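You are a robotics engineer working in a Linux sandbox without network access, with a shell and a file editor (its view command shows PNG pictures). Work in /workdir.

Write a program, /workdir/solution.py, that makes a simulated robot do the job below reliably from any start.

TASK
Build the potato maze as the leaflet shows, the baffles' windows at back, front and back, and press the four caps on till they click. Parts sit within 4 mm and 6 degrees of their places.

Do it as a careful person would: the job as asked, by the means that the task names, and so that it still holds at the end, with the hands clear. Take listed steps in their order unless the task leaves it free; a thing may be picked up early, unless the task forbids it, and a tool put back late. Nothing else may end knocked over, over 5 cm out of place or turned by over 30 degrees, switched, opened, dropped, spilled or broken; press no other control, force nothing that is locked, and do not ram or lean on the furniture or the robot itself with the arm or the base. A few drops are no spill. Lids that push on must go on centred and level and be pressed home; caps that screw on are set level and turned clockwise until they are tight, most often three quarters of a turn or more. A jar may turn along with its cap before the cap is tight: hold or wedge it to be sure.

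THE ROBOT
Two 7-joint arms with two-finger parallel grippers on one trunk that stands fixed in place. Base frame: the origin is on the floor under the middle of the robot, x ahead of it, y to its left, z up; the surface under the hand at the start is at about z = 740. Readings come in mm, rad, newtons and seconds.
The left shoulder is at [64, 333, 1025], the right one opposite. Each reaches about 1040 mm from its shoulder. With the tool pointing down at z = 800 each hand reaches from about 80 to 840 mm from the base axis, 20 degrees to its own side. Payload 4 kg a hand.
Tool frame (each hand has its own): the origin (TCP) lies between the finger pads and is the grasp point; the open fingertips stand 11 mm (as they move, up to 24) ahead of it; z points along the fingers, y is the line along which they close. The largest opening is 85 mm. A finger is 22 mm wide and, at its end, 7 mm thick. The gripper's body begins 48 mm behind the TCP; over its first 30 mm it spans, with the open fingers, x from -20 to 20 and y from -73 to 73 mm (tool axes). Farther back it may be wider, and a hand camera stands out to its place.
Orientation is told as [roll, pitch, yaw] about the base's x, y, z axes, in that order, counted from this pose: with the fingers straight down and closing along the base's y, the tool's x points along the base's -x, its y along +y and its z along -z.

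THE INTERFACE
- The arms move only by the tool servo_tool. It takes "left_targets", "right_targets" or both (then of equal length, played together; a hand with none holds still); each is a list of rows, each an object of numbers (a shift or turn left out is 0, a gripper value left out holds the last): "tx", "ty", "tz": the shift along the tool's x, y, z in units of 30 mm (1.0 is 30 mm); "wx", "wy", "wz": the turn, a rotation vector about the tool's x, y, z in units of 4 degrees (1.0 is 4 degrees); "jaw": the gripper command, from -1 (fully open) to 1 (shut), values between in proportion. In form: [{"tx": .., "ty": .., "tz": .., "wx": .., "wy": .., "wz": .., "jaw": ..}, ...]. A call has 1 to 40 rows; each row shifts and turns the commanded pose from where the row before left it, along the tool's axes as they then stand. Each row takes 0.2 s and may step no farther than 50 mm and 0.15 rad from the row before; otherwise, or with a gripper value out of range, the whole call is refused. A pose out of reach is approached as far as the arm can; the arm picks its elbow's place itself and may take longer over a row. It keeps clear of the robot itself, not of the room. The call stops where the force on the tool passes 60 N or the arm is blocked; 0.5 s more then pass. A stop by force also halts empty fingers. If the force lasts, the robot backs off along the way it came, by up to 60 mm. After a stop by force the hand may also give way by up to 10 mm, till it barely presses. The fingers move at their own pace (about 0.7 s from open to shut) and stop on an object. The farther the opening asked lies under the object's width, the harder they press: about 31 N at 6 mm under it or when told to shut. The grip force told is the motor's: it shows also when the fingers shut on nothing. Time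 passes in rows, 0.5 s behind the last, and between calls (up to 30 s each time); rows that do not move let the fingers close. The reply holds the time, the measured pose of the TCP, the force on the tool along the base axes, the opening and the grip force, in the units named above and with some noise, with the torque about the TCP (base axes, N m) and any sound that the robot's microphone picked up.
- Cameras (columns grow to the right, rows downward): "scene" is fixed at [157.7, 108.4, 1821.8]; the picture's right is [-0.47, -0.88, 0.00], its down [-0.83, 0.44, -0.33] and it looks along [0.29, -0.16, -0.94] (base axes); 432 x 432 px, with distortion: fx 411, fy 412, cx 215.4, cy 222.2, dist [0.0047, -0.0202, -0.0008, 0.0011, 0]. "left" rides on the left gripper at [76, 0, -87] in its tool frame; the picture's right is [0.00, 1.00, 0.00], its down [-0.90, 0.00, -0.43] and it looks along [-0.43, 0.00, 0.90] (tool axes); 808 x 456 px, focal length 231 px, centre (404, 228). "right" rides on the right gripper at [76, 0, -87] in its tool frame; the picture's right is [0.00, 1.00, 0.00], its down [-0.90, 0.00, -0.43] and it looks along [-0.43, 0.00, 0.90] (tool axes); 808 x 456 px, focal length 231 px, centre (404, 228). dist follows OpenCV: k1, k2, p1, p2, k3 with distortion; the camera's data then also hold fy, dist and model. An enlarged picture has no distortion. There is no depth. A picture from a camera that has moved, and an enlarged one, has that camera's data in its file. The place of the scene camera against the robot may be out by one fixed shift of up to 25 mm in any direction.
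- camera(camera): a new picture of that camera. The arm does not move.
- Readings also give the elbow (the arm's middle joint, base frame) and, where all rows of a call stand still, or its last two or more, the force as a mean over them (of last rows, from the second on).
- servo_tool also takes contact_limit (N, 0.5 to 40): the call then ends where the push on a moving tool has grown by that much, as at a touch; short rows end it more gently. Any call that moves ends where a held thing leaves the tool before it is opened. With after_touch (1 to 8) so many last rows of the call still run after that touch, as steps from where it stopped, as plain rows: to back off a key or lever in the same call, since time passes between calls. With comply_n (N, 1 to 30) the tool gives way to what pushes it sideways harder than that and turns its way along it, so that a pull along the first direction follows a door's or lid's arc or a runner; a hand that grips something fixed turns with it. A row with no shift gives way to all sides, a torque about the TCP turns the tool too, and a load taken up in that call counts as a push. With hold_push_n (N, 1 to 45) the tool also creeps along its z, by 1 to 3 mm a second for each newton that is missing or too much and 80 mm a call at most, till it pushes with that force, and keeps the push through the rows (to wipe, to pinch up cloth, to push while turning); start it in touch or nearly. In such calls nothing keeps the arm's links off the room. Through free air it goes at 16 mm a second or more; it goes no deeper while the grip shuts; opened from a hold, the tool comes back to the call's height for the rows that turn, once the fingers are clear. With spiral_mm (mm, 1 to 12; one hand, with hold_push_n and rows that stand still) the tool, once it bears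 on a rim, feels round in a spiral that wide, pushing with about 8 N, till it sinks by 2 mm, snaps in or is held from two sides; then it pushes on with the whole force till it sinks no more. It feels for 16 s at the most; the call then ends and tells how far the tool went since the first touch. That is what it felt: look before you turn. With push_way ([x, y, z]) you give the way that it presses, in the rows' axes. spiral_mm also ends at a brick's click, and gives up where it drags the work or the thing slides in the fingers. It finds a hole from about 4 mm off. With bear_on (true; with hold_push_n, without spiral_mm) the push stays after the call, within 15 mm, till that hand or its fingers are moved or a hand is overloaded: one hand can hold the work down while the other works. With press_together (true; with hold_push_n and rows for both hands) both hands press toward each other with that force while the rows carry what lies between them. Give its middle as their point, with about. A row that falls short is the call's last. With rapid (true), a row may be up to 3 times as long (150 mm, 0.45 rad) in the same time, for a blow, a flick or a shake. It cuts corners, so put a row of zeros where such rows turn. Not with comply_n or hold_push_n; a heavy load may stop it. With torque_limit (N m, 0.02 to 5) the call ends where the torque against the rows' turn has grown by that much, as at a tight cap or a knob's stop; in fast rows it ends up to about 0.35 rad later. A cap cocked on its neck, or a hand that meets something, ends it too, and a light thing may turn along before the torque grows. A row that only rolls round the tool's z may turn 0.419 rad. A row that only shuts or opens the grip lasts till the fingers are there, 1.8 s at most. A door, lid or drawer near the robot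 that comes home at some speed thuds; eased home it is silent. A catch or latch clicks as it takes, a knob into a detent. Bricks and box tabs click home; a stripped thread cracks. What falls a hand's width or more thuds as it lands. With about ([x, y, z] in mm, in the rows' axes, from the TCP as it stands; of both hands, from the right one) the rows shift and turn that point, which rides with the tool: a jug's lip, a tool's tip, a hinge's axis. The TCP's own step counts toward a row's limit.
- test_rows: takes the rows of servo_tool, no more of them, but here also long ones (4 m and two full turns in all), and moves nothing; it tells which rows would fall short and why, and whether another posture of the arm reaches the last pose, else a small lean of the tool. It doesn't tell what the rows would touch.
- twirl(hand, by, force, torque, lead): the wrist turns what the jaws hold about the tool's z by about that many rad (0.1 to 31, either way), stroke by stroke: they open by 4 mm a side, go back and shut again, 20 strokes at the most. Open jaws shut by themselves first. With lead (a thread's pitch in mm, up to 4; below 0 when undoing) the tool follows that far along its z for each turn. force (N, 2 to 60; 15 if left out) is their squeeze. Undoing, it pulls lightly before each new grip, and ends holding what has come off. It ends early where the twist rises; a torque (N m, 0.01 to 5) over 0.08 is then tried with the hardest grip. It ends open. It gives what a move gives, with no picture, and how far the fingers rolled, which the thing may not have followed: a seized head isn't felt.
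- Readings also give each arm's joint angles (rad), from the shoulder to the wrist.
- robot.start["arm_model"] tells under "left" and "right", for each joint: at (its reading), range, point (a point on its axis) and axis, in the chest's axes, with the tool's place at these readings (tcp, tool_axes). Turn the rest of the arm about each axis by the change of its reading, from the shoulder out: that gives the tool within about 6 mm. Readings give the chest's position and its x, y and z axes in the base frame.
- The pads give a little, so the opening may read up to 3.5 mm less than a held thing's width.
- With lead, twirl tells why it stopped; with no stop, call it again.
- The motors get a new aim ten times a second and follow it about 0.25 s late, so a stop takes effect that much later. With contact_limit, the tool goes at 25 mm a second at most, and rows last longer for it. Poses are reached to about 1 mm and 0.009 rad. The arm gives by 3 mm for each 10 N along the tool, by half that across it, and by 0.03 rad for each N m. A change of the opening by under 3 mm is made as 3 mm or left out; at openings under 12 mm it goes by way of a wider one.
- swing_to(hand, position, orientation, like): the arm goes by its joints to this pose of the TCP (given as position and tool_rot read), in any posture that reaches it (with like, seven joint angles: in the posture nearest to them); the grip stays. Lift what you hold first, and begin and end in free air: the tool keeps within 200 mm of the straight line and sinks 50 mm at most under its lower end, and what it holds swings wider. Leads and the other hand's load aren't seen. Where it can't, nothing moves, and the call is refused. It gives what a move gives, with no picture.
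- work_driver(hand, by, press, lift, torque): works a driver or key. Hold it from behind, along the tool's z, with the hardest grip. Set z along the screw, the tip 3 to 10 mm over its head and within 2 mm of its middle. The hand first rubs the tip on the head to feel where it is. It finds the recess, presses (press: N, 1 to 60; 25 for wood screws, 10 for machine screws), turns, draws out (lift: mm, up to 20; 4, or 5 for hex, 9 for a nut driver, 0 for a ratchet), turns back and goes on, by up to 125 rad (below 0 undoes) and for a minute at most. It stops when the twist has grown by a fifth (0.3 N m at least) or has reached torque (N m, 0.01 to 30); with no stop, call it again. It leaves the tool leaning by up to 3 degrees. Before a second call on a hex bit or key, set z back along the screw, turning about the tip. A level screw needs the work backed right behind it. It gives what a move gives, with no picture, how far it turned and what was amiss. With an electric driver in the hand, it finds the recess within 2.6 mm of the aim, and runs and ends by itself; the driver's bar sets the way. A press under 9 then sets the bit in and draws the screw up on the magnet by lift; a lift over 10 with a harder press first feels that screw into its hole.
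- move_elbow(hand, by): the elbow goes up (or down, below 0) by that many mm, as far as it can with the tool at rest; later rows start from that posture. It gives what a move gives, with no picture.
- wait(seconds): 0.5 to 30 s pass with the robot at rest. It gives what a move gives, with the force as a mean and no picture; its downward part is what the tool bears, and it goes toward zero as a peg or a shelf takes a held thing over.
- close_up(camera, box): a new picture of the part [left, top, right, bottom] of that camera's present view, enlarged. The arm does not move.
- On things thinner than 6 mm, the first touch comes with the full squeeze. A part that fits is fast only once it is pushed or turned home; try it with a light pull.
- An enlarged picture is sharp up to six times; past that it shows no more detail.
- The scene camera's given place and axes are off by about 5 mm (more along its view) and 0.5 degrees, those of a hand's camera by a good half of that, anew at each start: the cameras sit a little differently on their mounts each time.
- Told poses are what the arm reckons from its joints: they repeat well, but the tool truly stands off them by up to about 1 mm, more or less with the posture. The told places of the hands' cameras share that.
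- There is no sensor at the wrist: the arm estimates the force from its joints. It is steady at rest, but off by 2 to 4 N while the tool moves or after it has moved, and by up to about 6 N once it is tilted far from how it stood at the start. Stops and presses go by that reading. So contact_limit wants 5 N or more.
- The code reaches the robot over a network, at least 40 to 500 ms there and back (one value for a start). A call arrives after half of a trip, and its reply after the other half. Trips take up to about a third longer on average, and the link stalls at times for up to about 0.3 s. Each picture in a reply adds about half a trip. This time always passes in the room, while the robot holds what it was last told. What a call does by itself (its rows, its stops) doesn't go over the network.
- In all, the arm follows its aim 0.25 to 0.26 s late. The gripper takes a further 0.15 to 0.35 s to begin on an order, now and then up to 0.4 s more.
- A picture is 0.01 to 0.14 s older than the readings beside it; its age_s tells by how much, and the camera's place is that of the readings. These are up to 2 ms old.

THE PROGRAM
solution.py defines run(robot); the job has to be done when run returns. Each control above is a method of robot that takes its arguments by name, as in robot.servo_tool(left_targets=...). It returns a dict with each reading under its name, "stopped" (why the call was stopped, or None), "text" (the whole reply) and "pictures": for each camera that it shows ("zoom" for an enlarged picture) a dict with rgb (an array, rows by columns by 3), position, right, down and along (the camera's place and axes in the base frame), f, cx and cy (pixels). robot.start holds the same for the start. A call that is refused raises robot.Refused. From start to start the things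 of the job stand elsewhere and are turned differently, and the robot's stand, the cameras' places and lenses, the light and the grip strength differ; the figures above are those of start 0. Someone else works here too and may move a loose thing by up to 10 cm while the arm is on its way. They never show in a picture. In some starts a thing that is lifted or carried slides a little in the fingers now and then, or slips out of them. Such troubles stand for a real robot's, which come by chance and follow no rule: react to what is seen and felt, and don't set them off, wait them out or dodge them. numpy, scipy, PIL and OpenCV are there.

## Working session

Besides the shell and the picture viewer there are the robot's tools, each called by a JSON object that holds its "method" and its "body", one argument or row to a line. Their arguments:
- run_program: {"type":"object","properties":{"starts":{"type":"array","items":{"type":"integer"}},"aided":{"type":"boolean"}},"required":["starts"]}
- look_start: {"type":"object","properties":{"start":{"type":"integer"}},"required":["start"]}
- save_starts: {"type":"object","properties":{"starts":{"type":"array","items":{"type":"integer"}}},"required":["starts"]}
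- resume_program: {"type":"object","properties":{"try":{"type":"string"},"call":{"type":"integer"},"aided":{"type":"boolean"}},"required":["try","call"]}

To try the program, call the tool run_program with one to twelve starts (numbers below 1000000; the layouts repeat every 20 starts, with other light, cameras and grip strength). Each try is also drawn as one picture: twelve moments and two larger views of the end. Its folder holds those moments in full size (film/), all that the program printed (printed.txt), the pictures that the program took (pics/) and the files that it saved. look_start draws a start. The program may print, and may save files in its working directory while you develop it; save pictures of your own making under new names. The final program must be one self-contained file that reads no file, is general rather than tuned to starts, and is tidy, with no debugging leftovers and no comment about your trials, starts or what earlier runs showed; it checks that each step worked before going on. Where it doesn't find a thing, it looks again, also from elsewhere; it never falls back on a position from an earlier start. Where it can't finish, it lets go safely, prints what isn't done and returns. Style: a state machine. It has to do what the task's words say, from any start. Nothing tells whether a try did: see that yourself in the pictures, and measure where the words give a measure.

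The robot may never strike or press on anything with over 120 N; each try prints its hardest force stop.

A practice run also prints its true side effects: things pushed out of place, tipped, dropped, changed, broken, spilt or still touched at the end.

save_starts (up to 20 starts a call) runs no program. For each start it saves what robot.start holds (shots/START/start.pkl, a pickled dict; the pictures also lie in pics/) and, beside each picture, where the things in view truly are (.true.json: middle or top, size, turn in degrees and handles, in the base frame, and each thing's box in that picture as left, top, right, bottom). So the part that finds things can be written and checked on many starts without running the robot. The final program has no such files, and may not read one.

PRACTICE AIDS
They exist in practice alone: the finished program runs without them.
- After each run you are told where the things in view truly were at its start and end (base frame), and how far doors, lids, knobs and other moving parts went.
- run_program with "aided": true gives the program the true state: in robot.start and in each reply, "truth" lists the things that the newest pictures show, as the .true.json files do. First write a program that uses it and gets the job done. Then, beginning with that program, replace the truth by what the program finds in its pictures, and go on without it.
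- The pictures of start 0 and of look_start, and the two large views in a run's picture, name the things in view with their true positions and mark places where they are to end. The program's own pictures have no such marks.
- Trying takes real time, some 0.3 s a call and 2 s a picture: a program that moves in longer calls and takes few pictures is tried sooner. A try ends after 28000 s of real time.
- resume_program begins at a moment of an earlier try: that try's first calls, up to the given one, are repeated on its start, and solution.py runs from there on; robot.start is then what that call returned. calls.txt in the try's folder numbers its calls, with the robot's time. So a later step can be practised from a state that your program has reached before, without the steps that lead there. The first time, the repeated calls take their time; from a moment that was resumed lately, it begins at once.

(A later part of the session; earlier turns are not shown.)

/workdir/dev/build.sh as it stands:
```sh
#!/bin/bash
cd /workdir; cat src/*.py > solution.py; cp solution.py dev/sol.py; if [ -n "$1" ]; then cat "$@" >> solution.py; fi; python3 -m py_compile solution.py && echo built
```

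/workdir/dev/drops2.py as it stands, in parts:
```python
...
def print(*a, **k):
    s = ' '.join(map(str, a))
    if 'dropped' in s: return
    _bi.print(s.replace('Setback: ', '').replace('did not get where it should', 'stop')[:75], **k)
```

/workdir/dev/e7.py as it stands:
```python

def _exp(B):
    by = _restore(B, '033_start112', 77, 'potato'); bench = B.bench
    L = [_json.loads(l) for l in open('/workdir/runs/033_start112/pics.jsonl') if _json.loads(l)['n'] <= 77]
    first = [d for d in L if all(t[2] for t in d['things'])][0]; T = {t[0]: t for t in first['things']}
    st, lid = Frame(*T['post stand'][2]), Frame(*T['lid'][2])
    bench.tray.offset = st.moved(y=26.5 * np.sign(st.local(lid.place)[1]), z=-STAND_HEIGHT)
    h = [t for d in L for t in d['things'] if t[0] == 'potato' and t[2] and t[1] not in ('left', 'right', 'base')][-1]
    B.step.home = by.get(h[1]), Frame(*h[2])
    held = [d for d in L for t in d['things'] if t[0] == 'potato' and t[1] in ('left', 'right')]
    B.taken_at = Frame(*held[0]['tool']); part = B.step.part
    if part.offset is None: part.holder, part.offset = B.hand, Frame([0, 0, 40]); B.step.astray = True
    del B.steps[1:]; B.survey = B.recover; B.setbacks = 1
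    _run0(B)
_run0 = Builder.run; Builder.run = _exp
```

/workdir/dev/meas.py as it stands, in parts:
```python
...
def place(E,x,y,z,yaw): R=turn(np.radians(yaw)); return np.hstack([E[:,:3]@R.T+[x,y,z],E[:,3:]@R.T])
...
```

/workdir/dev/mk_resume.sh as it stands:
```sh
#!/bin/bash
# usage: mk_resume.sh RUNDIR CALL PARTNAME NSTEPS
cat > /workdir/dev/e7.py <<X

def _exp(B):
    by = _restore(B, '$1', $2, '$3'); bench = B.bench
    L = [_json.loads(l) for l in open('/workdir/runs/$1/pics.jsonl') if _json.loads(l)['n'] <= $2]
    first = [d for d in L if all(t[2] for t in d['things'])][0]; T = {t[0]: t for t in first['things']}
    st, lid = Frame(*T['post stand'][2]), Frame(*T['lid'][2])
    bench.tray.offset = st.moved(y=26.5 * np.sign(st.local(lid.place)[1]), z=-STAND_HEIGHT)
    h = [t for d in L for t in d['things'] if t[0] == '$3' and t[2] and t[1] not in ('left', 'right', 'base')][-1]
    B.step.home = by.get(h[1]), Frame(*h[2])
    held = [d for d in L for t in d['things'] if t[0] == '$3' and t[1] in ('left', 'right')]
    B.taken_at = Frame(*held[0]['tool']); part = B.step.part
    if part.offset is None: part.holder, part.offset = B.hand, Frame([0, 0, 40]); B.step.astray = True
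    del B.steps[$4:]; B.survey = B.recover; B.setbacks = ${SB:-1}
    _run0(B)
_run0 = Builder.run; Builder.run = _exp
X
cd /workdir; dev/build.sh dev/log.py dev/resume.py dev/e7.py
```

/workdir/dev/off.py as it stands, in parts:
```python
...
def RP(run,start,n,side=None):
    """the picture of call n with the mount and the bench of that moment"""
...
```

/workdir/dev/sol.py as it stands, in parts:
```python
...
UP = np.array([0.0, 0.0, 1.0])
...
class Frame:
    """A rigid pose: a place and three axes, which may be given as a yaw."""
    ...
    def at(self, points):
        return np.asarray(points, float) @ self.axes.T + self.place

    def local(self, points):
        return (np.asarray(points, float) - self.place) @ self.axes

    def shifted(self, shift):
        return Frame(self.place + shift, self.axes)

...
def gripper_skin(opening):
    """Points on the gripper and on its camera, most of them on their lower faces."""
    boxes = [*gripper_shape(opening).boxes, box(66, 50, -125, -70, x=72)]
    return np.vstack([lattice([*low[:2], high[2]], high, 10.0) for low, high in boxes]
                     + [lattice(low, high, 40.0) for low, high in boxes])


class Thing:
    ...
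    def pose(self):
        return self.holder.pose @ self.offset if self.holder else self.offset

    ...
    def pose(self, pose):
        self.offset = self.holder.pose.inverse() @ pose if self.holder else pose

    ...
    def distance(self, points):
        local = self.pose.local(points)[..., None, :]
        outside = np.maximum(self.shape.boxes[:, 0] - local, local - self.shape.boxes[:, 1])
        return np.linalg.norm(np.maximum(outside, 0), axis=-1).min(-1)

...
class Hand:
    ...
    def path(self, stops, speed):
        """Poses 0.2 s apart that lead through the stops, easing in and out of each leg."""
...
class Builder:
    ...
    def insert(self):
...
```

```bash
cd /workdir && cat dev/showq.sh; dev/showq.sh 034_start112 0 14 | cut -c1-260; echo; dev/showq.sh 033_start112 70 84 | cut -c1-260
```

```text
#!/bin/bash
awk -v a=$2 -v b=$3 '{ if (match($0,/^ *#[0-9]+/)) {n=substr($0,RSTART,RLENGTH); gsub(/[ #]/,"",n); cur=n+0}; if (cur>=a && cur<=b) print }' /workdir/runs/$1/log.txt | grep -vE '^    +(any|fit|search)' | sed -E "s/\{'contact_limit': ([0-9]+)\}/cl\1/; s/ +/ /g; s/ real[0-9]+//; s/ t[0-9]+ / /; s/ F\[[^]]*\]//" | cut -c1-${W:-150}
== recover potato #0 t212
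 #1 r 7r p[ 476.1 -134.4 997.5] w85.2 q[-0.14 0.57 -0.96 1.49 0.47 1.32 1.29] ey-370 
== align potato #1 t214
 #2 r 40r p[504.4 -0.2 998.5] w85.2 q[-0.52 1.52 -0.96 2. 1.57 -0.96 1.77] ey-547 stopped in row 26 (right hand): the arm was blocked; the com 
!! SETBACK the right hand did not get where it should: stopped in row 26 (right hand): the arm was blocked; the commanded pose is now the measured one
== recover potato #2 t221
== align potato #2 t221
 #3 r move_elbow p[504.7 0.3 998.5] q[ 0.04 1.15 -0.13 2.01 1.25 -1.84 1.62] ey-322 
 #4 r 2r p[ 504.6 -0.9 1048.6] w85.2 q[-0.02 1.02 -0.21 2.06 1.24 -1.75 1.56] ey-345 
 #5 r 17r p[ 503.2 5.5 1056. ] w85.2 q[-0.05 1.13 -0.3 1.96 1.31 -1.79 1.61] ey-354 stopped in row 4 (right hand): the arm was blocked (forearm 
!! SETBACK the right hand did not get where it should: stopped in row 4 (right hand): the arm was blocked (forearm on something outside); the commande
== recover potato #5 t227
== align potato #5 t227
 #6 r 2r p[ 504.3 5.4 1104. ] w85.2 q[-0.11 1.02 -0.4 1.99 1.28 -1.7 1.55] ey-375 
 #7 r 15r p[ 500.9 13.5 1089.3] w85.2 q[-0.11 1.25 -0.53 1.82 1.42 -1.76 1.6 ] ey-379 stopped in row 5 (right hand): the arm was blocked (forearm 
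!! SETBACK the right hand did not get where it should: stopped in row 5 (right hand): the arm was blocked (forearm on something outside); the commande
== recover potato #7 t231
== align potato #7 t231
 #8 r move_elbow p[ 501.2 14. 1089.6] q[ 0.03 1.19 -0.32 1.82 1.31 -1.96 1.56] ey-324 
 #9 r 2r p[ 501.5 14.2 1137.3] w85.2 q[-0.1 1.13 -0.53 1.86 1.34 -1.77 1.53] ey-374 
 #10 r 13r p[ 497. 19.9 1133.1] w85.2 q[-0.11 1.27 -0.66 1.76 1.45 -1.75 1.56] ey-382 stopped in row 4 (right hand): the arm was blocked (hand on 
!! SETBACK the right hand did not get where it should: stopped in row 4 (right hand): the arm was blocked (hand on something outside); the commanded p
== recover potato #10 t236
== align potato #10 t236
 #11 r move_elbow p[ 496.7 20. 1133.5] q[ 0.05 1.17 -0.39 1.77 1.29 -1.99 1.51] ey-317 
 #12 r 2r p[ 497.7 19.7 1181.4] w85.2 q[-0.08 1.13 -0.61 1.8 1.33 -1.8 1.49] ey-368 
 #13 r 11r p[ 503.7 30.8 1074.4] w85.2 q[-0.01 1.75 -1. 1.33 1.75 -1.81 1.42] ey-341 stopped in row 7 (right hand): the arm was blocked (forearm 
!! SETBACK the right hand did not get where it should: stopped in row 7 (right hand): the arm was blocked (forearm on something outside); the commande
== recover potato #13 t242
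== align potato #13 t242
 #14 r move_elbow p[ 503.3 30.8 1075.6] q[ 0.09 1.61 -0.74 1.34 1.53 -2.02 1.43] ey-298 

 #70 r 26r p[ 480.3 -25.3 1119.4] w85.2 q[ 0.59 0.52 -0.08 0.94 0.04 1.68 -1.77] ey-220 
 #72 r 8r p[ 476. -134.5 928.8] w85.2 q[ 0.4 0.47 -0.06 1.64 0.03 1.03 -1.72] ey-261 
 #74 r 16r p[ 476.1 -134.8 929.7] w85.2 q[ 0.14 0.51 -0.45 1.63 0.26 1.05 -0.22] ey-308 
 #76 r 16r p[ 476.7 -134.6 929.8] w85.2 q[-0.13 0.65 -0.92 1.62 0.55 1.15 1.22] ey-369 
 PIN [73, 75, 77] around [ 475. -134. 759.] -> 0.94 at [ 475. -135. 756.] tilt 99 TRUTH d[ 0.7 -0.3 -0.3] dyaw 0.0 tilt 99
== retrieve potato #77 t211
 RETRIEVE right grasp [ 3.48 12.97 37.76][-180. -54. -105.] lean 54 tool tilt 45 twist -100
 #78 r move_elbow p[ 476.2 -134.4 929.8] q[ 0.3 0.48 -0.2 1.64 0.1 1.03 1.61] ey-278 
 #79 r 34r p[ 466.2 -145.5 917.8] w56.5 q[ 0.29 0.44 0.46 2.22 -1.4 0.96 -0.59] ey-285 
 #80 r 5r cl9 p[ 466.2 -146. 817.8] w56.5 q[ 0.24 0.73 0.41 2.28 -1.72 1.01 -0.18] ey-270 
 #82 r 2r cl9 p[ 468.3 -145.9 810.1] w56.5 q[ 0.24 0.75 0.4 2.28 -1.74 1.01 -0.16] ey-268 stopped in row 1 (right hand): the force on the tool changed
!! SETBACK the right hand did not get where it should: stopped in row 1 (right hand): the force on the tool changed by as much as was asked; the comma
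== recover potato #82 t240
 #83 r 10r p[ 466.7 -146.9 917.5] w56.5 q[ 0.28 0.44 0.45 2.22 -1.41 0.95 -0.59] ey-286 
 #84 r 1r p[ 469.2 -146.4 918.2] w56.5 q[ 0.28 0.44 0.45 2.21 -1.41 0.95 -0.59] ey-286 
== seek potato #84 t245
```

```bash
cd /workdir && sed -i 's|    if part.offset is None: part.holder, part.offset = B.hand, Frame(\[0, 0, 40\]); B.step.astray = True|    if part.offset is None: part.holder, part.offset = None, Frame([*B.hand.pose.place[:2], 760]); B.step.astray = True|' dev/mk_resume.sh && grep -n astray dev/mk_resume.sh && cat dev/resume.py && dev/mk_resume.sh 033_start112 77 potato 1
```

```text
15:    if part.offset is None: part.holder, part.offset = None, Frame([*B.hand.pose.place[:2], 760]); B.step.astray = True

# ======== dev: restore the bench of an earlier try
def _restore(B, rundir, n, keep=None):
    L = [_json.loads(l) for l in open(f'/workdir/runs/{rundir}/pics.jsonl')]
    bench = B.bench
    for d in L:
        bench.hands[d['side'] == 'right'].mount = np.array(d['mount'])
        if d['n'] <= n: last = d
    by = {t.name: t for t in bench.kit}; by.update(left=bench.hands[0], right=bench.hands[1])
    names = [t[0] for t in last['things']]
    for name, holder, off in last['things']: by[name].holder = by.get(holder); by[name].offset = Frame(*off) if off else None
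    bench.kit = [t for t in bench.kit if t.name in names or t.name == keep]
    bench.calibrated = set(bench.hands); B.hand = bench.hands[last['side'] == 'right']
    if keep:
        while B.step.part.name != keep: B.steps.pop(0)
        if keep not in names: by[keep].holder = by[keep].offset = None
    return by
def _truth(shape, near):
    T = [t for t in _S.get('last_truth', []) if t['name'] == _TN[shape]]
    return min(T, key=lambda t: np.linalg.norm(np.array(t['centre']) - near)) if T else None
built
```

{"method": "resume_program", "body": {
  "try": "033_start112",
  "call": 77,
  "aided": true
}}

```text
start 112: the program ran to its end; ended at 697 s after 143 calls; force stops 0; side effects: none; picture: runs/035_start112/film.png
truly, at the start (base frame, mm): maze base middle [475.0, 65.0, 752.0], turned 102.0 degrees; window wall middle [427.0, 352.0, 791.0], turned -85.0 degrees; black baffle middle [467.0, 356.0, 798.0], turned -85.0 degrees; black baffle middle [507.0, 359.0, 798.0], turned -85.0 degrees; black baffle middle [547.0, 363.0, 798.0], turned -85.0 degrees; short wall middle [587.0, 367.0, 791.0], turned -85.0 degrees; clear pane middle [627.0, 370.0, 791.0], turned -85.0 degrees; long wall middle [666.0, 374.0, 791.0], turned -85.0 degrees; corner post middle [468.0, -217.0, 811.0], turned -85.0 degrees; corner post middle [473.0, -271.0, 811.0], turned -85.0 degrees; corner post middle [477.0, -325.0, 811.0], turned -85.0 degrees; corner post middle [482.0, -378.0, 811.0], turned -85.0 degrees; clay pot middle [388.0, -220.0, 762.0], turned -85.0 degrees; seed potato middle [394.0, -292.0, 772.0], turned -85.0 degrees; maze lid middle [585.0, -288.0, 757.0], turned -85.0 degrees; post cap middle [426.0, -347.0, 752.0],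 turned 95.0 degrees
truly, at the end (base frame, mm): maze base middle [475.0, 65.0, 752.0], turned 102.0 degrees; window wall middle [427.0, 352.0, 791.0], turned -85.0 degrees; black baffle middle [467.0, 356.0, 798.0], turned -85.0 degrees; black baffle middle [507.0, 359.0, 798.0], turned -85.0 degrees; black baffle middle [547.0, 363.0, 798.0], turned -85.0 degrees; short wall middle [587.0, 367.0, 791.0], turned -85.0 degrees; clear pane middle [627.0, 370.0, 791.0], turned -85.0 degrees; long wall middle [666.0, 374.0, 791.0], turned -85.0 degrees; corner post middle [468.0, -217.0, 811.0], turned -84.0 degrees; corner post middle [473.0, -271.0, 811.0], turned -85.0 degrees; corner post middle [477.0, -325.0, 811.0], turned -85.0 degrees; corner post middle [482.0, -379.0, 811.0], turned -85.0 degrees; clay pot middle [488.0, 6.0, 776.0], turned -59.0 degrees; seed potato middle [478.0, -125.0, 759.0], turned -15.0 degrees; maze lid middle [585.0, -288.0, 757.0], turned -85.0 degrees; post cap middle [426.0, -347.0, 752.0], turned 95.0 degrees
solution.py:1621: UserWarning: Gimbal lock detected. Setting third angle to zero since it is not possible to uniquely determine all angles.
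  if not direct and not (may_turn and self.plan_retrieval(seating=False) < HOPELESS):
[#19 retrieve] Setback: the right hand did not get where it should: stopped in row 5 (right hand): the held thing left the tool; the commanded pose is now the measured one.
[#38 retrieve] Setback: the right hand did not get where it should: stopped in row 2 (right hand): the force on the tool changed by as much as was asked; the commanded pose now lies on the row's line, as far along as the tool got.
[#55 retrieve] Setback: the right hand did not get where it should: stopped in row 2 (right hand): the force on the tool changed by as much as was asked; the commanded pose now lies on the row's line, as far along as the tool got.
[#72 retrieve] Setback: the right hand did not get where it should: stopped in row 2 (right hand): the force on the tool changed by as much as was asked; the commanded pose now lies on the row's line, as far along as the tool got.
[#89 retrieve] Setback: the right hand did not get where it should: stopped in row 2 (right hand): the force on the tool changed by as much as was asked; the commanded pose now lies on the row's line, as far along as the tool got.
[#107 retrieve] Setback: the right hand did not get where it should: stopped in row 2 (right hand): the force on the tool changed by as much as was asked; the commanded pose now lies on the row's line, as far along as the tool got.
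[#124 retrieve] Setback: the right hand did not get where it should: stopped in row 2 (right hand): the force on the tool changed by as much as was asked; the commanded pose now lies on the row's line, as far along as the tool got.
[#141 retrieve] Setback: the right hand did not get where it should: stopped in row 2 (right hand): the force on the tool changed by as much as was asked; the commanded pose now lies on the row's line, as far along as the tool got.
Not done: fit potato.
calls 143 clock 696 real 411
```

```bash
cd /workdir && W=220 dev/showq.sh 035_start112 12 56; ls runs/035_start112/pics | head -40
```

```text
 #12 r 16r p[ 475. -136.7 929.5] w85.2 q[ 0.18 0.5 -0.37 1.64 0.2 1.04 1.52] ey-300 
 PIN [9, 11, 13] around [ 475. -135. 759.] -> 0.94 at [ 475. -135. 756.] tilt 98 TRUTH d[ 0.8 -0.3 -0.4] dyaw 0.0 tilt 99
== retrieve potato #13 t249
 RETRIEVE True cost 592 left grasp [10.02 2.68 27.2 ][-180. -78. -165.] lean 78 tool tilt 21 twist -47
 RETRIEVE False cost 51 right grasp [16.6 0. 25. ][180. 90. 0.] lean 90 tool tilt 12 twist 56
 #14 r 10r p[ 484.2 -138.9 917.7] w56.5 q[ 0.13 0.55 -0.24 1.59 -0.09 1.07 0.99] ey-307 
 #15 r 5r cl9 p[ 484.1 -138. 814.7] w56.5 q[ 0.14 0.71 -0.23 1.7 -0.07 0.8 1.02] ey-298 
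 #17 r 2r cl9 p[ 477.6 -136.1 772.1] w56.5 q[ 0.15 0.78 -0.23 1.75 -0.07 0.68 1.02] ey-292 
 #18 r 1r p[ 477.6 -136.2 772.1] w38.5 q[ 0.15 0.78 -0.23 1.75 -0.07 0.68 1.02] ey-292 
 #19 r 5r p[ 480.9 -136.8 793.6] w25.5 q[ 0.14 0.74 -0.24 1.73 -0.07 0.74 1.01] ey-295 stopped in row 5 (right hand): the held thing left the tool; 
!! SETBACK the right hand did not get where it should: stopped in row 5 (right hand): the held thing left the tool; the commanded pose is now the measured one
== recover potato #19 t274
 #20 r 9r cl6 p[ 480.8 -136.6 791. ] w25.5 q[ 0.14 0.75 -0.24 1.73 -0.06 0.74 1.01] ey-295 stopped in row 3 (right hand): the force on the tool changed 
 #21 r 1r p[ 480.8 -136.6 791. ] w56.5 q[ 0.14 0.75 -0.24 1.73 -0.06 0.74 1.01] ey-295 
 #22 r 11r p[ 480.6 -136.6 918.2] w56.5 q[ 0.12 0.55 -0.26 1.6 -0.08 1.06 0.97] ey-309 
== seek potato #22 t280
 #23 r 14r p[ 478. -136.4 999.6] w85.2 q[ 0.51 0.4 0.12 1.51 -0.05 1.24 -0.55] ey-254 
 #25 r 6r p[ 477.1 -136. 1120.3] w85.2 q[ 0.56 0.35 0.2 1.19 -0.07 1.61 -0.93] ey-257 
 #27 r 26r p[ 477.6 -135.9 1119.2] w85.2 q[ 0.22 0.38 -0.34 1.18 0.12 1.6 1.9 ] ey-302 
 #29 r 7r p[ 478.9 -124.1 929.5] w85.2 q[ 0.27 0.5 -0.28 1.61 0.15 1.06 1.57] ey-282 
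 #31 r 16r p[ 479.1 -124. 930. ] w85.2 q[ 0.55 0.48 0.15 1.62 -0.08 1.05 0.08] ey-232 
 #33 r 16r p[ 479.1 -123.8 930.4] w85.2 q[ 0.84 0.52 0.58 1.63 -0.31 1.08 -1.41] ey-178 
 PIN [30, 32, 34] around [ 479. -124. 761.] -> 0.96 at [ 479. -125. 758.] tilt 81 TRUTH d[ 0.5 0.4 -1. ] dyaw 0.0 tilt 81
== retrieve potato #34 t314
 RETRIEVE True cost 158 right grasp [-4.39 16.4 37.8 ][180. 60. 105.] lean 60 tool tilt 22 twist 58
 #35 r 22r p[ 481.1 -133.8 918. ] w56.5 q[ 0.01 0.45 -0.27 1.82 -0.34 0.79 1.23] ey-335 
 #36 r 5r cl9 p[ 480.9 -133.3 820.9] w56.5 q[-0.01 0.64 -0.31 1.92 -0.36 0.51 1.32] ey-339 
 #38 r 2r cl9 p[ 479.7 -132.3 798.2] w56.5 q[-0.01 0.69 -0.31 1.94 -0.36 0.44 1.33] ey-338 stopped in row 2 (right hand): the force on the tool changed 
!! SETBACK the right hand did not get where it should: stopped in row 2 (right hand): the force on the tool changed by as much as was asked; the commanded pose now lies on the row's line, as far along as the tool got
== recover potato #38 t338
 #39 r 11r p[ 479.1 -132.9 918.8] w56.5 q[-0.02 0.45 -0.3 1.83 -0.32 0.77 1.21] ey-339 
== seek potato #39 t341
 #40 r 9r p[ 479.8 -124.6 999.4] w85.2 q[ 0.26 0.44 -0.3 1.47 0.13 1.25 1.29] ey-291 
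 #42 r 6r p[ 478.5 -124.6 1119.5] w85.2 q[ 0.25 0.39 -0.33 1.16 0.13 1.61 1.4 ] ey-296 
 #44 r 26r p[ 479.1 -124.4 1119.3] w85.2 q[ 0.59 0.37 0.22 1.17 -0.08 1.61 -1.42] ey-249 
 #46 r 7r p[ 479.1 -124.5 928.8] w85.2 q[ 0.63 0.48 0.27 1.63 -0.15 1.05 -1.56] ey-218 
 #48 r 16r p[ 479.3 -125. 929.1] w85.2 q[ 0.36 0.49 -0.14 1.61 0.08 1.04 -0.07] ey-266 
 #50 r 16r p[ 479. -124.6 929.7] w85.2 q[ 0.08 0.55 -0.57 1.6 0.33 1.08 1.42] ey-318 
 PIN [47, 49, 51] around [ 479. -124. 762.] -> 0.95 at [ 478. -125. 758.] tilt 81 TRUTH d[ 0.4 0.4 -0.9] dyaw 0.0 tilt 81
== retrieve potato #51 t373
 RETRIEVE True cost 149 right grasp [ 4.39 16.4 37.8 ][-180. 60. 75.] lean 60 tool tilt 21 twist 58
 #52 r 11r p[ 482.5 -133.9 917.4] w56.5 q[-0.17 0.5 -0.53 1.8 -0.13 0.77 1.04] ey-371 
 #53 r 5r cl9 p[ 481.8 -133.2 817.9] w56.5 q[-0.13 0.69 -0.49 1.91 -0.09 0.49 1.08] ey-372 
 #55 r 2r cl9 p[ 481.3 -132.2 797.4] w56.5 q[-0.11 0.73 -0.47 1.92 -0.07 0.43 1.07] ey-367 stopped in row 2 (right hand): the force on the tool changed 
!! SETBACK the right hand did not get where it should: stopped in row 2 (right hand): the force on the tool changed by as much as was asked; the commanded pose now lies on the row's line, as far along as the tool got
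== recover potato #55 t394
 #56 r 11r p[ 479.6 -132.7 918.5] w56.5 q[-0.19 0.5 -0.56 1.81 -0.13 0.77 1.03] ey-374 
== seek potato #56 t397
102_zoom.json
102_zoom.png
105_right.json
105_right.png
108_zoom.json
108_zoom.png
110_zoom.json
110_zoom.png
113_zoom.json
113_zoom.png
115_zoom.json
115_zoom.png
117_zoom.json
117_zoom.png
121_zoom.json
121_zoom.png
130_right.json
130_right.png
132_zoom.json
132_zoom.png
135_zoom.json
135_zoom.png
137_zoom.json
137_zoom.png
139_zoom.json
139_zoom.png
142_zoom.json
142_zoom.png
146_zoom.json
146_zoom.png
150_right.json
150_right.png
153_zoom.json
153_zoom.png
155_zoom.json
155_zoom.png
157_zoom.json
157_zoom.png
160_zoom.json
160_zoom.png
```

```bash
cd /workdir && grep -n -A3 -E '^ *#(36|37|38|39) ' runs/035_start112/log.txt | cut -c1-250 | head -30; ls runs/035_start112/film; sed -n 1,200p src/f_bench.py | grep -n -A28 'def clearance'; grep -n -B1 -A22 'def gripper_skin' src/*.py
```

```text
64:  #36 t334 r 5r {'contact_limit': 9} p[ 480.9 -133.3  820.9] F[1.1 0.6 1.9] w56.5 q[-0.01  0.64 -0.31  1.92 -0.36  0.51  1.32] ey-339  
65-      any [37] [0.3] -> 0.98 at [ 479. -125.  758.] tilt 81 TRUTH d[ 0.6  0.4 -1. ] dyaw 0.0 tilt 81
66-      any [30, 32, 34, 37] [0.7] -> 0.96 at [ 479. -125.  758.] tilt 81 TRUTH d[ 0.6  0.4 -1. ] dyaw 0.0 tilt 81
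67:  #38 t338 r 2r {'contact_limit': 9} p[ 479.7 -132.3  798.2] F[-0.5  2.2  3.6] w56.5 q[-0.01  0.69 -0.31  1.94 -0.36  0.44  1.33] ey-338 stopped in row 2 (right hand): the force on the tool changed 
68-!! SETBACK the right hand did not get where it should: stopped in row 2 (right hand): the force on the tool changed by as much as was asked; the commanded pose now lies on the row's line, as far along as the tool got
69-== recover potato #38 t338 real102
70:  #39 t341 r 11r  p[ 479.1 -132.9  918.8] F[-0.6  2.8  1.1] w56.5 q[-0.02  0.45 -0.3   1.83 -0.32  0.77  1.21] ey-339  
71-== seek potato #39 t341 real105
72-  #40 t343 r 9r  p[ 479.8 -124.6  999.4] F[-0.3  2.3  0.1] w85.2 q[ 0.26  0.44 -0.3   1.47  0.13  1.25  1.29] ey-291  
73-    fit base [41] s1.5 -> 0.96 d[ 0.27 -0.04 -0.06][ 0.    0.   -0.04] TRUTH d[ 1.1  0.1 -0.1] dyaw -0.1 tilt 0 
00_211s.png
01_239s.png
02_275s.png
03_294s.png
04_329s.png
05_369s.png
06_421s.png
07_468s.png
08_537s.png
09_568s.png
10_632s.png
11_697s.png
src/c_shapes.py-180-
src/c_shapes.py:181:def gripper_skin(opening):
src/c_shapes.py-182-    """Points on the gripper and on its camera, most of them on their lower faces."""
src/c_shapes.py-183-    boxes = [*gripper_shape(opening).boxes, box(66, 50, -125, -70, x=72)]
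src/c_shapes.py-184-    return np.vstack([lattice([*low[:2], high[2]], high, 10.0) for low, high in boxes]
src/c_shapes.py-185-                     + [lattice(low, high, 40.0) for low, high in boxes])
src/c_shapes.py-186-
src/c_shapes.py-187-
src/c_shapes.py-188-class Thing:
src/c_shapes.py-189-    """Something of the kit, where it was last seen. It moves along with its holder: another thing or a hand."""
src/c_shapes.py-190-
src/c_shapes.py-191-    def __init__(self, name, shape, offset=None, holder=None):
src/c_shapes.py-192-        self.name, self.shape, self.offset, self.holder = name, shape, offset, holder
src/c_shapes.py-193-
src/c_shapes.py-194-    @property
src/c_shapes.py-195-    def pose(self):
src/c_shapes.py-196-        return self.holder.pose @ self.offset if self.holder else self.offset
src/c_shapes.py-197-
src/c_shapes.py-198-    @pose.setter
src/c_shapes.py-199-    def pose(self, pose):
src/c_shapes.py-200-        self.offset = self.holder.pose.inverse() @ pose if self.holder else pose
src/c_shapes.py-201-
src/c_shapes.py-202-    @property
src/c_shapes.py-203-    def corners(self):
```

View /workdir/runs/035_start112/film.png

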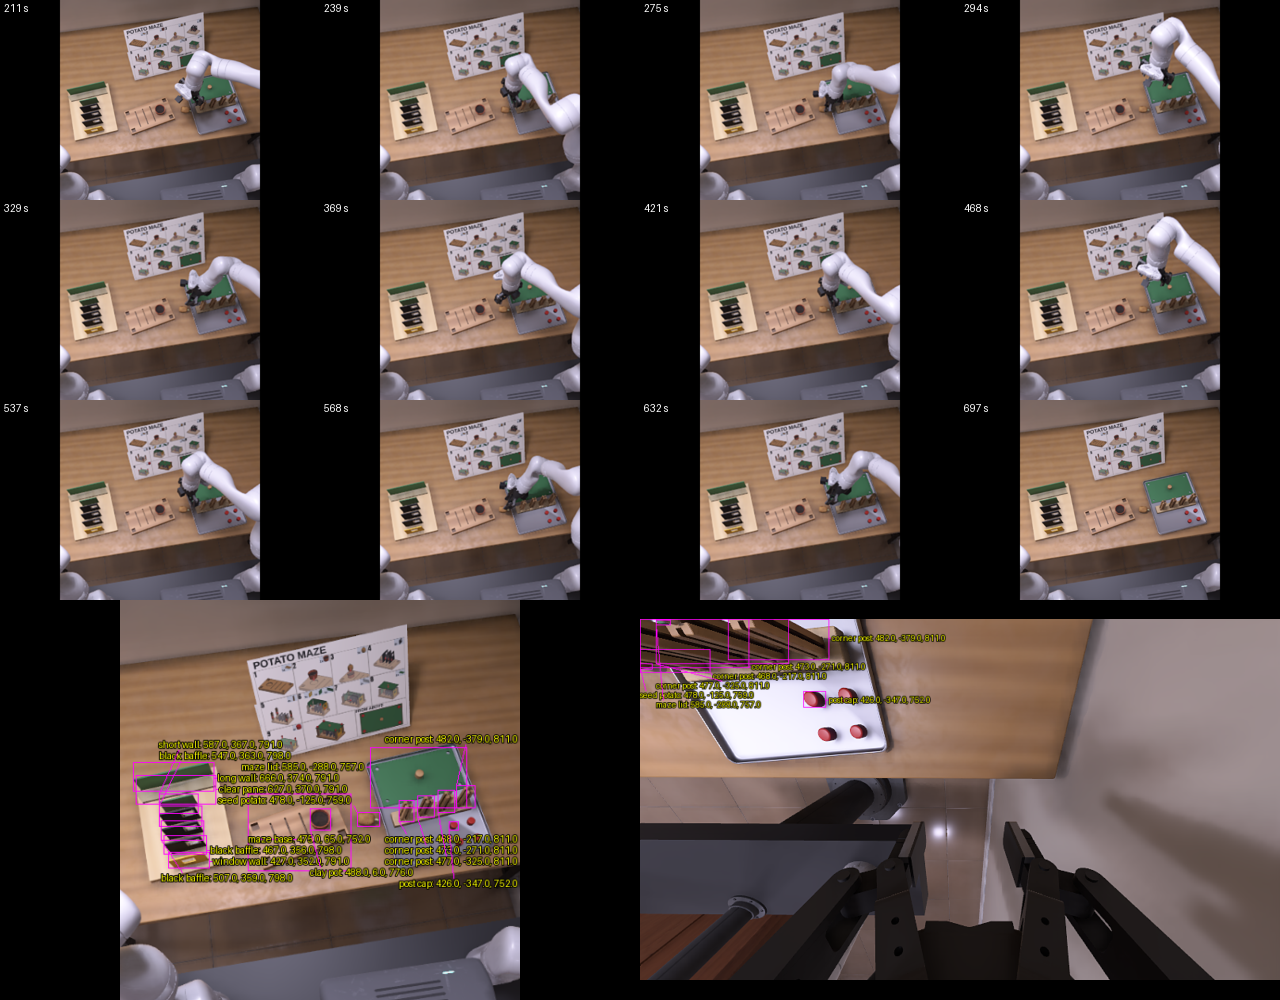

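```bash
cd /workdir && grep -n -A14 'def gripper_shape' src/c_shapes.py; cat src/f_bench.py; cat dev/t_plan.py
```

```text
172:def gripper_shape(opening):
173-    tip, boxes = finger_reach(opening), [box(30, 76, -78, -48), box(76, 90, -200, -78)]
174-    for side in (-1, 1):
175-        for length, width, out, near, far in ((22, 7.5, 0, 0, 38), (16, 9, 7, 8, 45), (28, 24, 6, 40, 60),
176-                                              (36, 44 - opening / 6, 0, 60, 100)):
177-            boxes.append(box(length, width, tip - far, tip - near, y=side * (opening / 2 + out + width / 2)))
178-    return Shape(boxes)
179-
180-
181-def gripper_skin(opening):
182-    """Points on the gripper and on its camera, most of them on their lower faces."""
183-    boxes = [*gripper_shape(opening).boxes, box(66, 50, -125, -70, x=72)]
184-    return np.vstack([lattice([*low[:2], high[2]], high, 10.0) for low, high in boxes]
185-                     + [lattice(low, high, 40.0) for low, high in boxes])
186-


# ---------------------------------------------------------------- what is where

# How far a thing may be from where it is thought to be: mm along and rad about its own axes.
ROUGHLY = np.array([5.0, 5.0, 3.0, 0.005, 0.005, 0.025])
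STANDING = np.array([1.5, 1.5, 0.3, 0.0, 0.0, 0.012])
IN_SLOT = np.array([0.7, 0.4, 0.3, 0.04, 0.002, 0.005])
IN_SOCKET = np.array([0.3, 0.3, 0.3, 0.012, 0.012, 0.012])
MOUNTING = np.array([3.0, 3.0, 5.0, 0.006, 0.006, 0.006])
SEARCHED = np.array([5.0, 3.0, 0.3, 0.0, 0.0, 0.025])
POOR_FIT, FAIR_FIT, GOOD_FIT = 0.3, 0.5, 0.75
LEAST_SCORE = {BASE: 0.22, RACK: 0.22, STAND: 0.15, LID: 0.3, POT: 0.33, POTATO: 0.48, CAP: 0.42}


class Bench:
    """The things on the table, and the hands that look at them."""

    def __init__(self, link):
        self.hands = [Hand(link, "left"), Hand(link, "right")]
        self.base, self.rack, self.stand = Thing("base", BASE), Thing("rack", RACK), Thing("post stand", STAND)
        self.pot, self.potato, self.lid = Thing("pot", POT), Thing("potato", POTATO), Thing("lid", LID)
        self.caps = [Thing(f"cap {k + 1}", CAP) for k in range(4)]
        self.posts = [Thing(f"post {k + 1}", POST, Frame([(k - 1.5) * STAND_PITCH, 0, -STAND_HOLE_DEPTH]), self.stand)
                      for k in range(4)]
        names = ("window wall", "baffle 1", "baffle 2", "baffle 3", "short wall", "clear pane", "long wall")
        self.panels = [Thing(name, shape, Frame([0, (k - 3) * RACK_PITCH, -RACK_SLOT_DEPTH]), self.rack)
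                       for k, (name, shape) in enumerate(zip(names, RACK_ORDER))]
        self.kit = [self.base, self.rack, self.stand, self.lid, self.pot, self.potato, *self.caps, *self.posts, *self.panels]
        self.tray, self.calibrated = Thing("tray", TRAY), set()

    @property
    def things(self):
        """Those whose places are known."""
        return [thing for thing in self.kit if (thing.holder.offset if thing.holder in self.kit else thing.offset)]

    def fit(self, thing, pictures, spread, pivot=None, starts=()):
        """Fits the thing from where it is and from any other starts; the best fit, the nearer the better, remains."""
        spread = spread * np.r_[np.ones(5), bool(thing.shape.symmetry), np.ones(len(spread) - 6)]
        before, tries = thing.pose, []
        for start in (before, *starts):
            thing.pose = start
            support = fit(thing, pictures, spread, self.things, pivot)
            tries.append((support - 0.004 * np.linalg.norm(thing.pose.place - before.place), support, thing.pose))
        _, support, thing.pose = max(tries, key=first)
        return support

    def confirm(self, thing, pictures, spread, least=FAIR_FIT, starts=()):
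        """Refines the thing's pose if the pictures show it about there."""
        before = thing.offset
        if self.fit(thing, pictures, spread, starts=starts) >= least:
            return True
        thing.offset = before
        return False

    def recognise(self, thing, picture, centre, radius):
        """Looks for a thing that stands by itself: where it was, else anywhere within the radius."""
        before, shape = thing.offset, thing.shape
        level = TABLE + {BASE: BASE_HEIGHT, RACK: RACK_HEIGHT, STAND: STAND_HEIGHT}.get(shape, TRAY_FLOOR)
        sure = picture.hand in self.calibrated
        spread = STANDING if sure else ROUGHLY
        thing.offset = Frame([*centre[:2], level], before.yaw if before else 0.0)
        support = self.fit(thing, [picture], spread) if before and sure else 0.0
        if support >= GOOD_FIT:
            return True
        sightings = [(support, thing.pose)]
        yaws = np.radians(np.arange(0, 360 / shape.symmetry, 3)) if shape.symmetry else [0.0]
        group = [thing] + [other for other in self.kit if other.holder is thing]
        others = [other for other in self.things if other not in group and other.holder not in self.hands]
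        for score, pose in search(group, picture, centre, radius, yaws, 6):
            if score > LEAST_SCORE[shape] and all(other.distance(pose.at([[0, 0, 1]]))[0] > 4 for other in others):
                thing.offset = pose
                support = self.fit(thing, [picture], np.maximum(spread, SEARCHED))
                sightings.append((support + 0.5 * (score - 1.5 * LEAST_SCORE[shape]), thing.pose))
        _, pose = max(((merit - bool(before) * flat_distance(pose.place, centre) / 500, pose)
                       for merit, pose in sightings if merit > FAIR_FIT), key=first, default=(0, None))
        thing.offset = Frame([*pose.place[:2], level], pose.yaw) if pose else before
        return pose is not None

    def review(self, picture, things):
        """Looks in a wide picture for those of the things that may show well in it. Returns what it has found."""
        found, eye = [], picture.camera.place
        for thing in things:
            if thing.offset is None:
                centre, radius = eye + picture.camera.axes[:, 2] * 100, 350
            elif thing.holder is None and flat_distance(thing.pose.place, eye) < 300:
                centre, radius = thing.pose.place, 130
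                others = [other for other in self.things if thing not in (other, other.holder)]
                if picture.visible(thing.pose.at(thing.shape.spots), others).mean() < 0.3:
                    continue
            else:
                continue
            if self.recognise(thing, picture, centre, radius):
                found.append(thing)
        return found

    def take_turn(self, hand):
        """Gets the other hand out of this one's way."""
        for other in self.hands:
            if other is not hand:
                self.park(other)

    def park(self, hand):
        """Draws the hand back towards its shoulder, and no farther out than a little past the kit."""
        edge = max([0.0] + [(hand.outward * thing.corners[:, 1]).max() for thing in self.things if thing.holder is None])
        aside = np.clip(edge + 200 - abs(hand.shoulder[1]), 175, 230)
        rest = tool_pose(hand.shoulder + [np.sqrt(355 ** 2 - aside ** 2), hand.outward * aside, -60], 0.0)
        if np.linalg.norm(hand.pose.place - rest.place) > 50:
            hand.travel(rest, self.safe_height(hand))

    def safe_height(self, hand):
        """Where the TCP must be for the fingers, and what they hold, to pass over everything."""
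        held = [thing for thing in self.things if thing.holder is hand]
        return FREE_AIR + max([16.0] + [max(np.linalg.norm(thing.offset.place),
                                            hand.pose.place[2] - thing.corners[:, 2].min()) for thing in held])

    def nearer_hand(self, spot):
        return min(self.hands, key=lambda hand: flat_distance(hand.shoulder, spot))

    def find(self, thing, hand=None, near=None):
        """Looks for a thing from above, from one place after another."""
        near = thing if thing.offset else near
        if near:
            spots = [near.pose.place[:2] + shift for shift in ([-50, 0], [-130, 60], [30, -50], [-150, -50])]
        else:
            spots = [(480, y) for y in (60, -260, 380, -100, -400, 540)]
        for spot, twist in zip(spots, (1.4, -1.4) * 3):
            looker = hand or self.nearer_hand(spot)
            yaw = heading(spot - looker.shoulder[:2]) + twist * looker.outward
            self.take_turn(looker)
            looker.travel(looker.within_reach(tool_pose([*spot, TABLE + 260], yaw).moved(x=-70)), self.safe_height(looker))
            picture = looker.look()
            if self.review(picture, [thing]):
                return picture
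        raise Setback(f"the {thing.name} is nowhere to be seen")

    def calibrate(self, hand, thing):
        """Finds how the hand's camera sits on its mount, from four views of a flat thing."""
        self.take_turn(hand)
        bearing, pictures, sightings = heading(thing.pose.place - hand.shoulder), [], []
        side, level = np.sign(hand.twist(hand.pose)), thing.pose.place[2]
        for twist, height, back, aside in ((2.0, 200, 50, 40), (0.9, 260, 50, -70), (-0.3, 185, 60, 0), (-1.4, 220, 50, 70)):
            pose = tool_pose([*thing.pose.place[:2], TABLE + height], bearing + side * twist).moved(-back, aside)
            hand.travel(hand.within_reach(pose), self.safe_height(hand))
            picture = hand.look(thing.corners, margin=15)
            if self.recognise(thing, picture, thing.pose.place, 40) and self.confirm(
                    thing, [picture], ROUGHLY, starts=[thing.pose.raised(z) for z in (-14, -7, 7, 14)]):
                pictures.append(picture)
                sightings.append(picture.camera.local(thing.pose.place))

        def misfit(values):
            places = [picture.told.nudged(values[2:] * MOUNTING).at(seen) for picture, seen in zip(pictures, sightings)]
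            return np.r_[np.ravel(np.subtract(places, [*values[:2], level])), values[2:]]

        if len(pictures) > 2:
            values = least_squares(misfit, np.r_[thing.pose.place[:2], np.zeros(6)]).x
            thing.pose, hand.mount = Frame([*values[:2], level], thing.pose.yaw), values[2:] * MOUNTING
            self.fit(thing, pictures, np.r_[1.5, 1.5, 0.0, 0.0, 0.0, 0.01, MOUNTING / 1.5])
        if len(pictures) < 3 or self.fit(thing, pictures, np.r_[1.0, 1.0, 0.0, 0.0, 0.0, 0.005, MOUNTING / 3]) < GOOD_FIT:
            hand.mount, thing.offset = np.zeros(6), None
            raise Setback(f"the {hand.side} camera's views of the {thing.name} do not agree")
        self.calibrated.add(hand)

    def view(self, hand, pose, points):
        """Moves to the spot around the pose that shows the points best, and takes a picture of them."""
        def worth(tool):
            camera = tool @ Frame(CAMERA_PLACE, CAMERA_AXES)
            seen = camera.local(points)
            shown = np.all(abs(seen[:, :2]) < 0.46 * CAMERA_SIZE / CAMERA_FOCAL * seen[:, 2:], axis=1)
            for thing in [Thing("gripper", gripper, Frame([0, 0, 0]), hand), *self.things]:
                posed = Thing(thing.name, thing.shape, tool @ thing.offset) if thing.holder is hand else thing
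                shown &= ~posed.hides(points, camera.place)
            ease = 1 - flat_distance(tool.place, pose.place) / 700 - 4 * hand.contortion(tool)
            return (np.mean(shown / np.linalg.norm(seen, axis=1)) + 1e-6) * ease

        gripper = gripper_shape(hand.width)
        shifts = [turn(pose.yaw + k * np.pi / 4) @ [length, 0, 0]
                  for length in (0, 35, 70, 130) for k in range(8 if length else 1)]
        hand.travel(max((hand.within_reach(pose.shifted(shift)) for shift in shifts), key=worth), self.safe_height(hand))
        return hand.look(np.vstack([points + [x, y, 0] for x in (-25, 25) for y in (-25, 25)]))

    def circle(self, hand, centre, radius, height, twists):
        """Pictures of a ball from several sides above it."""
        self.take_turn(hand)
        bearing, pictures = heading(centre - hand.shoulder), []
        for twist in np.copysign(1, hand.twist(hand.pose)) * np.array(twists):
            hand.travel(hand.within_reach(tool_pose([*centre[:2], height], bearing + twist)), self.safe_height(hand), 85)
            ring = circle(*centre[:2], radius, centre[2], 8)[:, :3]
            pictures.append(hand.look(np.vstack([ring, centre + min(radius, 80) * UP])))
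        return pictures

    def pinpoint(self, shape, pictures, centre, likely):
        """How a part near the centre lies, with that pose's merit. The likely poses are preferred."""
        def tried(pose, leeways, bonus=0.0):
            stray = Thing("stray", shape, pose)
            return fit_anyhow(stray, pictures, self.things, leeways) + bonus, stray.pose

        def best(tries):
            return max(tries, key=first, default=(0.0, Frame(centre)))

        _, pose = best(tried(stray.pose, (3, 3, 1)) for stray in hunt(shape, pictures, centre, 25, self.things))
        return best([tried(pose @ flip, (2, 0.7)) for flip in shape.flips()]
                    + [tried(Frame([*pose.at(shape.middle)[:2], TABLE + 2], pose.yaw), (3, 3, 1))]
                    + [tried(pose, (2, 0.7), 0.1) for pose in likely if flat_distance(pose.place, centre) < 40])

    def clearance(self, skins, part, astray):
        """For each set of points, its distance from all but the part; for a stray part also from table and tray."""
        near = [thing for thing in self.things if thing is not part and thing.distance(skins[0, :1])[0] < 200]
        room = np.min([np.full(len(skins), 99.0)] + [thing.distance(skins).min(1) for thing in near], axis=0)
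        return np.min([room, self.tray.distance(skins).min(1), skins[..., 2].min(1) - TABLE], axis=0) if astray else room
"""re-plan the retrievals of logged runs offline"""
import sys,re; sys.path.insert(0,'dev')
from off import *
import off
from multiprocessing import Pool
def one(a):
    R,name,n=a; run,start=map(int,re.search(r'(\d+)_start(\d+)',R).groups())
    L=[json.loads(l) for l in open(R+'/pics.jsonl')]; m=min(d['n'] for d in L if d['n']>n)
    p,b=RP(run,start,m); d=[d for d in L if d['n']==m][0]
    if name not in [t[0] for t in d['things']]: return ''
    f=[d for d in L if all(t[2] for t in d['things'])][0]; T={t[0]:t for t in f['things']}; st,lid=Frame(*T['post stand'][2]),Frame(*T['lid'][2])
    b.tray.offset=st.moved(y=26.5*np.sign(st.local(lid.place)[1]),z=-STAND_HEIGHT)
    B=Builder.__new__(Builder); B.bench=b; B.steps=[s for s in leaflet(b) if s.part.name==name]; B.step.astray=True; B.setbacks=0; B.hand=b.hands[0]; part=B.step.part
    t0=time.time(); c=B.plan_retrieval(True); t1=time.time()-t0
    if B.grasp is None: return f'{run}/{start}@{n} {name}: none'
    t=part.pose@B.grasp; seat=B.best_seating(B.hand,B.grasp,b.base.pose@B.step.seat)[0]
    out=f'{run}/{start}@{n} {name:8s} tilt {deg(part.pose.lean):.0f} cost {c:.0f} {B.hand.side[0]} lean {deg(B.grasp.lean)*np.sign(B.grasp.axes[2,0]):.0f} tool {deg(t.lean):.0f} seat q {B.hand.posture(seat)[[0,3,4,5,6]].round(1)} {t1:.0f}s'
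    if part.pose.lean>1 and c>AWKWARD:
        c=B.plan_retrieval(False); out+=f' | top {c:.0f}'
        if c<HOPELESS:
            B.taken_at=part.pose@B.grasp; part.offset=B.grasp.inverse(); part.holder=Thing('h',CAP,B.taken_at)
            B.put_back=B.rise=lambda:None; B.turn_round(); part.offset=B.taken_at@part.offset; part.holder=None
            c=B.plan_retrieval(True); out+=f' turned: cost {c:.0f} lean {deg(B.grasp.lean)*np.sign(B.grasp.axes[2,0]):.0f}'
    return out
if __name__=='__main__':
    A=[]
    for R in sorted(glob.glob('runs/030_*')+glob.glob('runs/033_*')):
        seen=set()
        for name,n in re.findall(r'== retrieve ([a-z 0-9]+?) #(\d+)',open(R+'/log.txt').read()):
            if name not in seen: seen.add(name); A.append((R,name,int(n)))
    with Pool(2) as pool:
        for o in pool.imap(one,A):
            if o: print(o,flush=True)
```

```bash
cd /workdir && cat dev/off.py | head -60; cat > /tmp/t1.py <<'E'
import sys; sys.path.insert(0,'dev')
from off import *
L=[json.loads(l) for l in open('runs/035_start112/pics.jsonl')]
for n,z in ((37,798.2),(54,797.4)):
    p,b=RP(35,112,n); d=[d for d in L if d['n']==n][0]; tool=Frame(*d['tool'])
    way=np.cross(np.cross(tool.axes[:,1],UP),tool.axes[:,1]); way/=way[2]
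    tool=tool.shifted(way*(z-tool.place[2])); print(tool.place.round(1), tool.axes.round(2))
    sk=tool.at(gripper_skin(56))
    for t in b.things:
        dd=t.distance(sk)
        if dd.min()<25: print(t.name, dd.min().round(1), 'tool pt', tool.local(sk[dd.argmin()]).round(1), t.pose.place.round(1))
    for t in b.posts[:2]: print(t.name,'pin top in tool', tool.local(t.pose.at([0,0,124])).round(1), 'corners', tool.local(t.pose.at([[x,y,108] for x in (-10,10) for y in (-10,10)])).round(1))
E
python3 /tmp/t1.py
```

```text
"""offline helpers: load logged pictures as Picture objects, draw overlays"""
import sys,glob,json,time; sys.path.insert(0,'/workdir/dev')
from sol import *
import vis
from vis import save,truth
np.set_printoptions(precision=2,suppress=True,linewidth=200)
rad,deg=np.radians,np.degrees
ML=np.array([-0.94,3.54,0.03,.00577,.00748,-.00584]); MR=np.array([-3.71,-0.27,-4.96,.0005,-.0011,-.0025])
class H: pass
def pic(path,mount=np.zeros(6),width=85):
    d=vis.load(path); h=H(); h.mount=np.array(mount,float); h.width=width
    cam=Frame(d['position'],Rotation.from_matrix(np.array([d['right'],d['down'],d['along']]).T).as_matrix())
    h.pose=cam@Frame(CAMERA_PLACE,CAMERA_AXES).inverse()
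    p=Picture(d,h); p.tool=h.pose; p.rgb=d['rgb']; return p
def P(run,n,m=np.zeros(6),width=85): return pic(glob.glob(f'/workdir/runs/{run:03d}_*/pics/{n:03d}_*.png')[0],m,width)
def draw(p,things,others=(),scale=1,crop=None,gripper=False,gain=1):
    im=cv2.resize(np.clip(p.rgb*float(gain),0,255).astype(np.uint8),None,fx=scale,fy=scale,interpolation=cv2.INTER_CUBIC); U=[]
    for t in things:
        e=t.outline(p.camera.place,[p.gripper,*things,*others]); u=p.project(t.pose.at(e[:,:3]))*scale; U.append(u)
        for a in u:
            if 0<=a[0]<im.shape[1] and 0<=a[1]<im.shape[0]: im[int(a[1]),int(a[0])]=(0,255,255); im[int(a[1]),min(int(a[0])+1,im.shape[1]-1)]=(0,255,255)
    if gripper:
        for b in p.gripper.shape.boxes[[0,2,3,4,5]]:
            c=p.project(p.gripper.pose.at(Shape([b]).corners))*scale
            cv2.polylines(im,[cv2.convexHull(c.astype(np.int32))],True,(255,0,255),1)
    if crop:
        u=np.vstack(U); lo=np.maximum(u.min(0)-crop,0).astype(int); hi=(u.max(0)+crop).astype(int); im=im[lo[1]:hi[1],lo[0]:hi[0]]
    return im
def tile(ims,cols,out='/workdir/v/a.png'):
    h=max(i.shape[0] for i in ims); w=max(i.shape[1] for i in ims); M=np.zeros((h*((len(ims)+cols-1)//cols),w*cols,3),np.uint8)
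    for k,i in enumerate(ims): M[k//cols*h:k//cols*h+i.shape[0],k%cols*w:k%cols*w+i.shape[1]]=i
    save(out,M)
def fmt(F): return f'{F.place} rot {deg(Rotation.from_matrix(F.axes).as_euler("xyz"))}'
class _L:
    def __init__(s): s.readings={f'{h}_{k}':v for h in('left','right') for k,v in (('position',[0,0,0]),('tool_rot',[0,0,0]),('gripper_width',85))}
def rundir(run,start): return glob.glob(f'/workdir/runs/{run:03d}_start{start}*')[0]
def RP(run,start,n,side=None):
    """the picture of call n with the mount and the bench of that moment"""
    R=rundir(run,start); L=[json.loads(l) for l in open(R+'/pics.jsonl')]
    files=sorted(f for f in glob.glob(R+'/pics/*.png') if not f.split('/')[-1].startswith('000'))
    later=[d for d in L if d['n']>0]
    if n==0: d=[d for d in L if d['n']==0 and d['side']==side][0]; f=R+f'/pics/000_{side}.png'
    else: k=[d['n'] for d in later].index(n); d=later[k]; f=files[k]
    link=_L(); b=Bench(link); hand=b.hands[d['side']=='right']; hand.mount=np.array(d['mount'])
    tool=Frame(*d['tool']); s=d['side']
    link.readings.update({s+'_position':tool.place,s+'_tool_rot':Rotation.from_matrix(tool.axes@np.diag([-1.,1,-1])).as_euler('xyz'),s+'_gripper_width':d['width']})
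    by={t.name:t for t in b.kit}; by.update(left=b.hands[0],right=b.hands[1])
    for name,holder,off in d['things']:
        if name in by: by[name].holder=by.get(holder); by[name].offset=Frame(*off) if off else None
    data=vis.load(f); p=Picture(data,hand); p.rgb=data['rgb']; p.file=f
    return p,b
[ 479.  -132.7  798.2] [[ 0.32  0.95  0.03]
 [ 0.88 -0.31  0.36]
 [ 0.36 -0.09 -0.93]]
potato 8.2 tool pt [-3.7 28.  19.6] [486.5 -98.6 753.7]
post 1 6.9 tool pt [-38.  18. -78.] [ 469.7 -216.8  749. ]
post 1 pin top in tool [ -50.4   10.4 -100.5] corners [[-51.5  -1.3 -82.7]
 [-43.7  17.1 -81.4]
 [-68.5   6.4 -89.9]
 [-60.7  24.8 -88.6]]
post 2 pin top in tool [ -96.3   31.  -120. ] corners [[ -97.4   19.4 -102.1]
 [ -89.6   37.8 -100.9]
 [-114.4   27.1 -109.3]
 [-106.6   45.5 -108.1]]
[ 480.  -132.6  797.4] [[ 0.32  0.95  0.02]
 [ 0.88 -0.3   0.36]
 [ 0.35 -0.09 -0.93]]
potato 7.7 tool pt [ -3.7 -28.   19.6] [486.3 -98.6 753.6]
post 1 7.3 tool pt [-38.  15. -78.] [ 469.1 -216.2  749. ]
post 1 pin top in tool [ -51.     8.2 -100.7] corners [[-51.9  -3.3 -82.8]
 [-44.1  15.  -81.7]
 [-69.    4.3 -89.9]
 [-61.2  22.7 -88.8]]
post 2 pin top in tool [ -97.    28.9 -119.8] corners [[ -98.    17.4 -101.9]
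 [ -90.2   35.8 -100.8]
 [-115.    25.1 -109. ]
 [-107.2   43.4 -107.9]]
```

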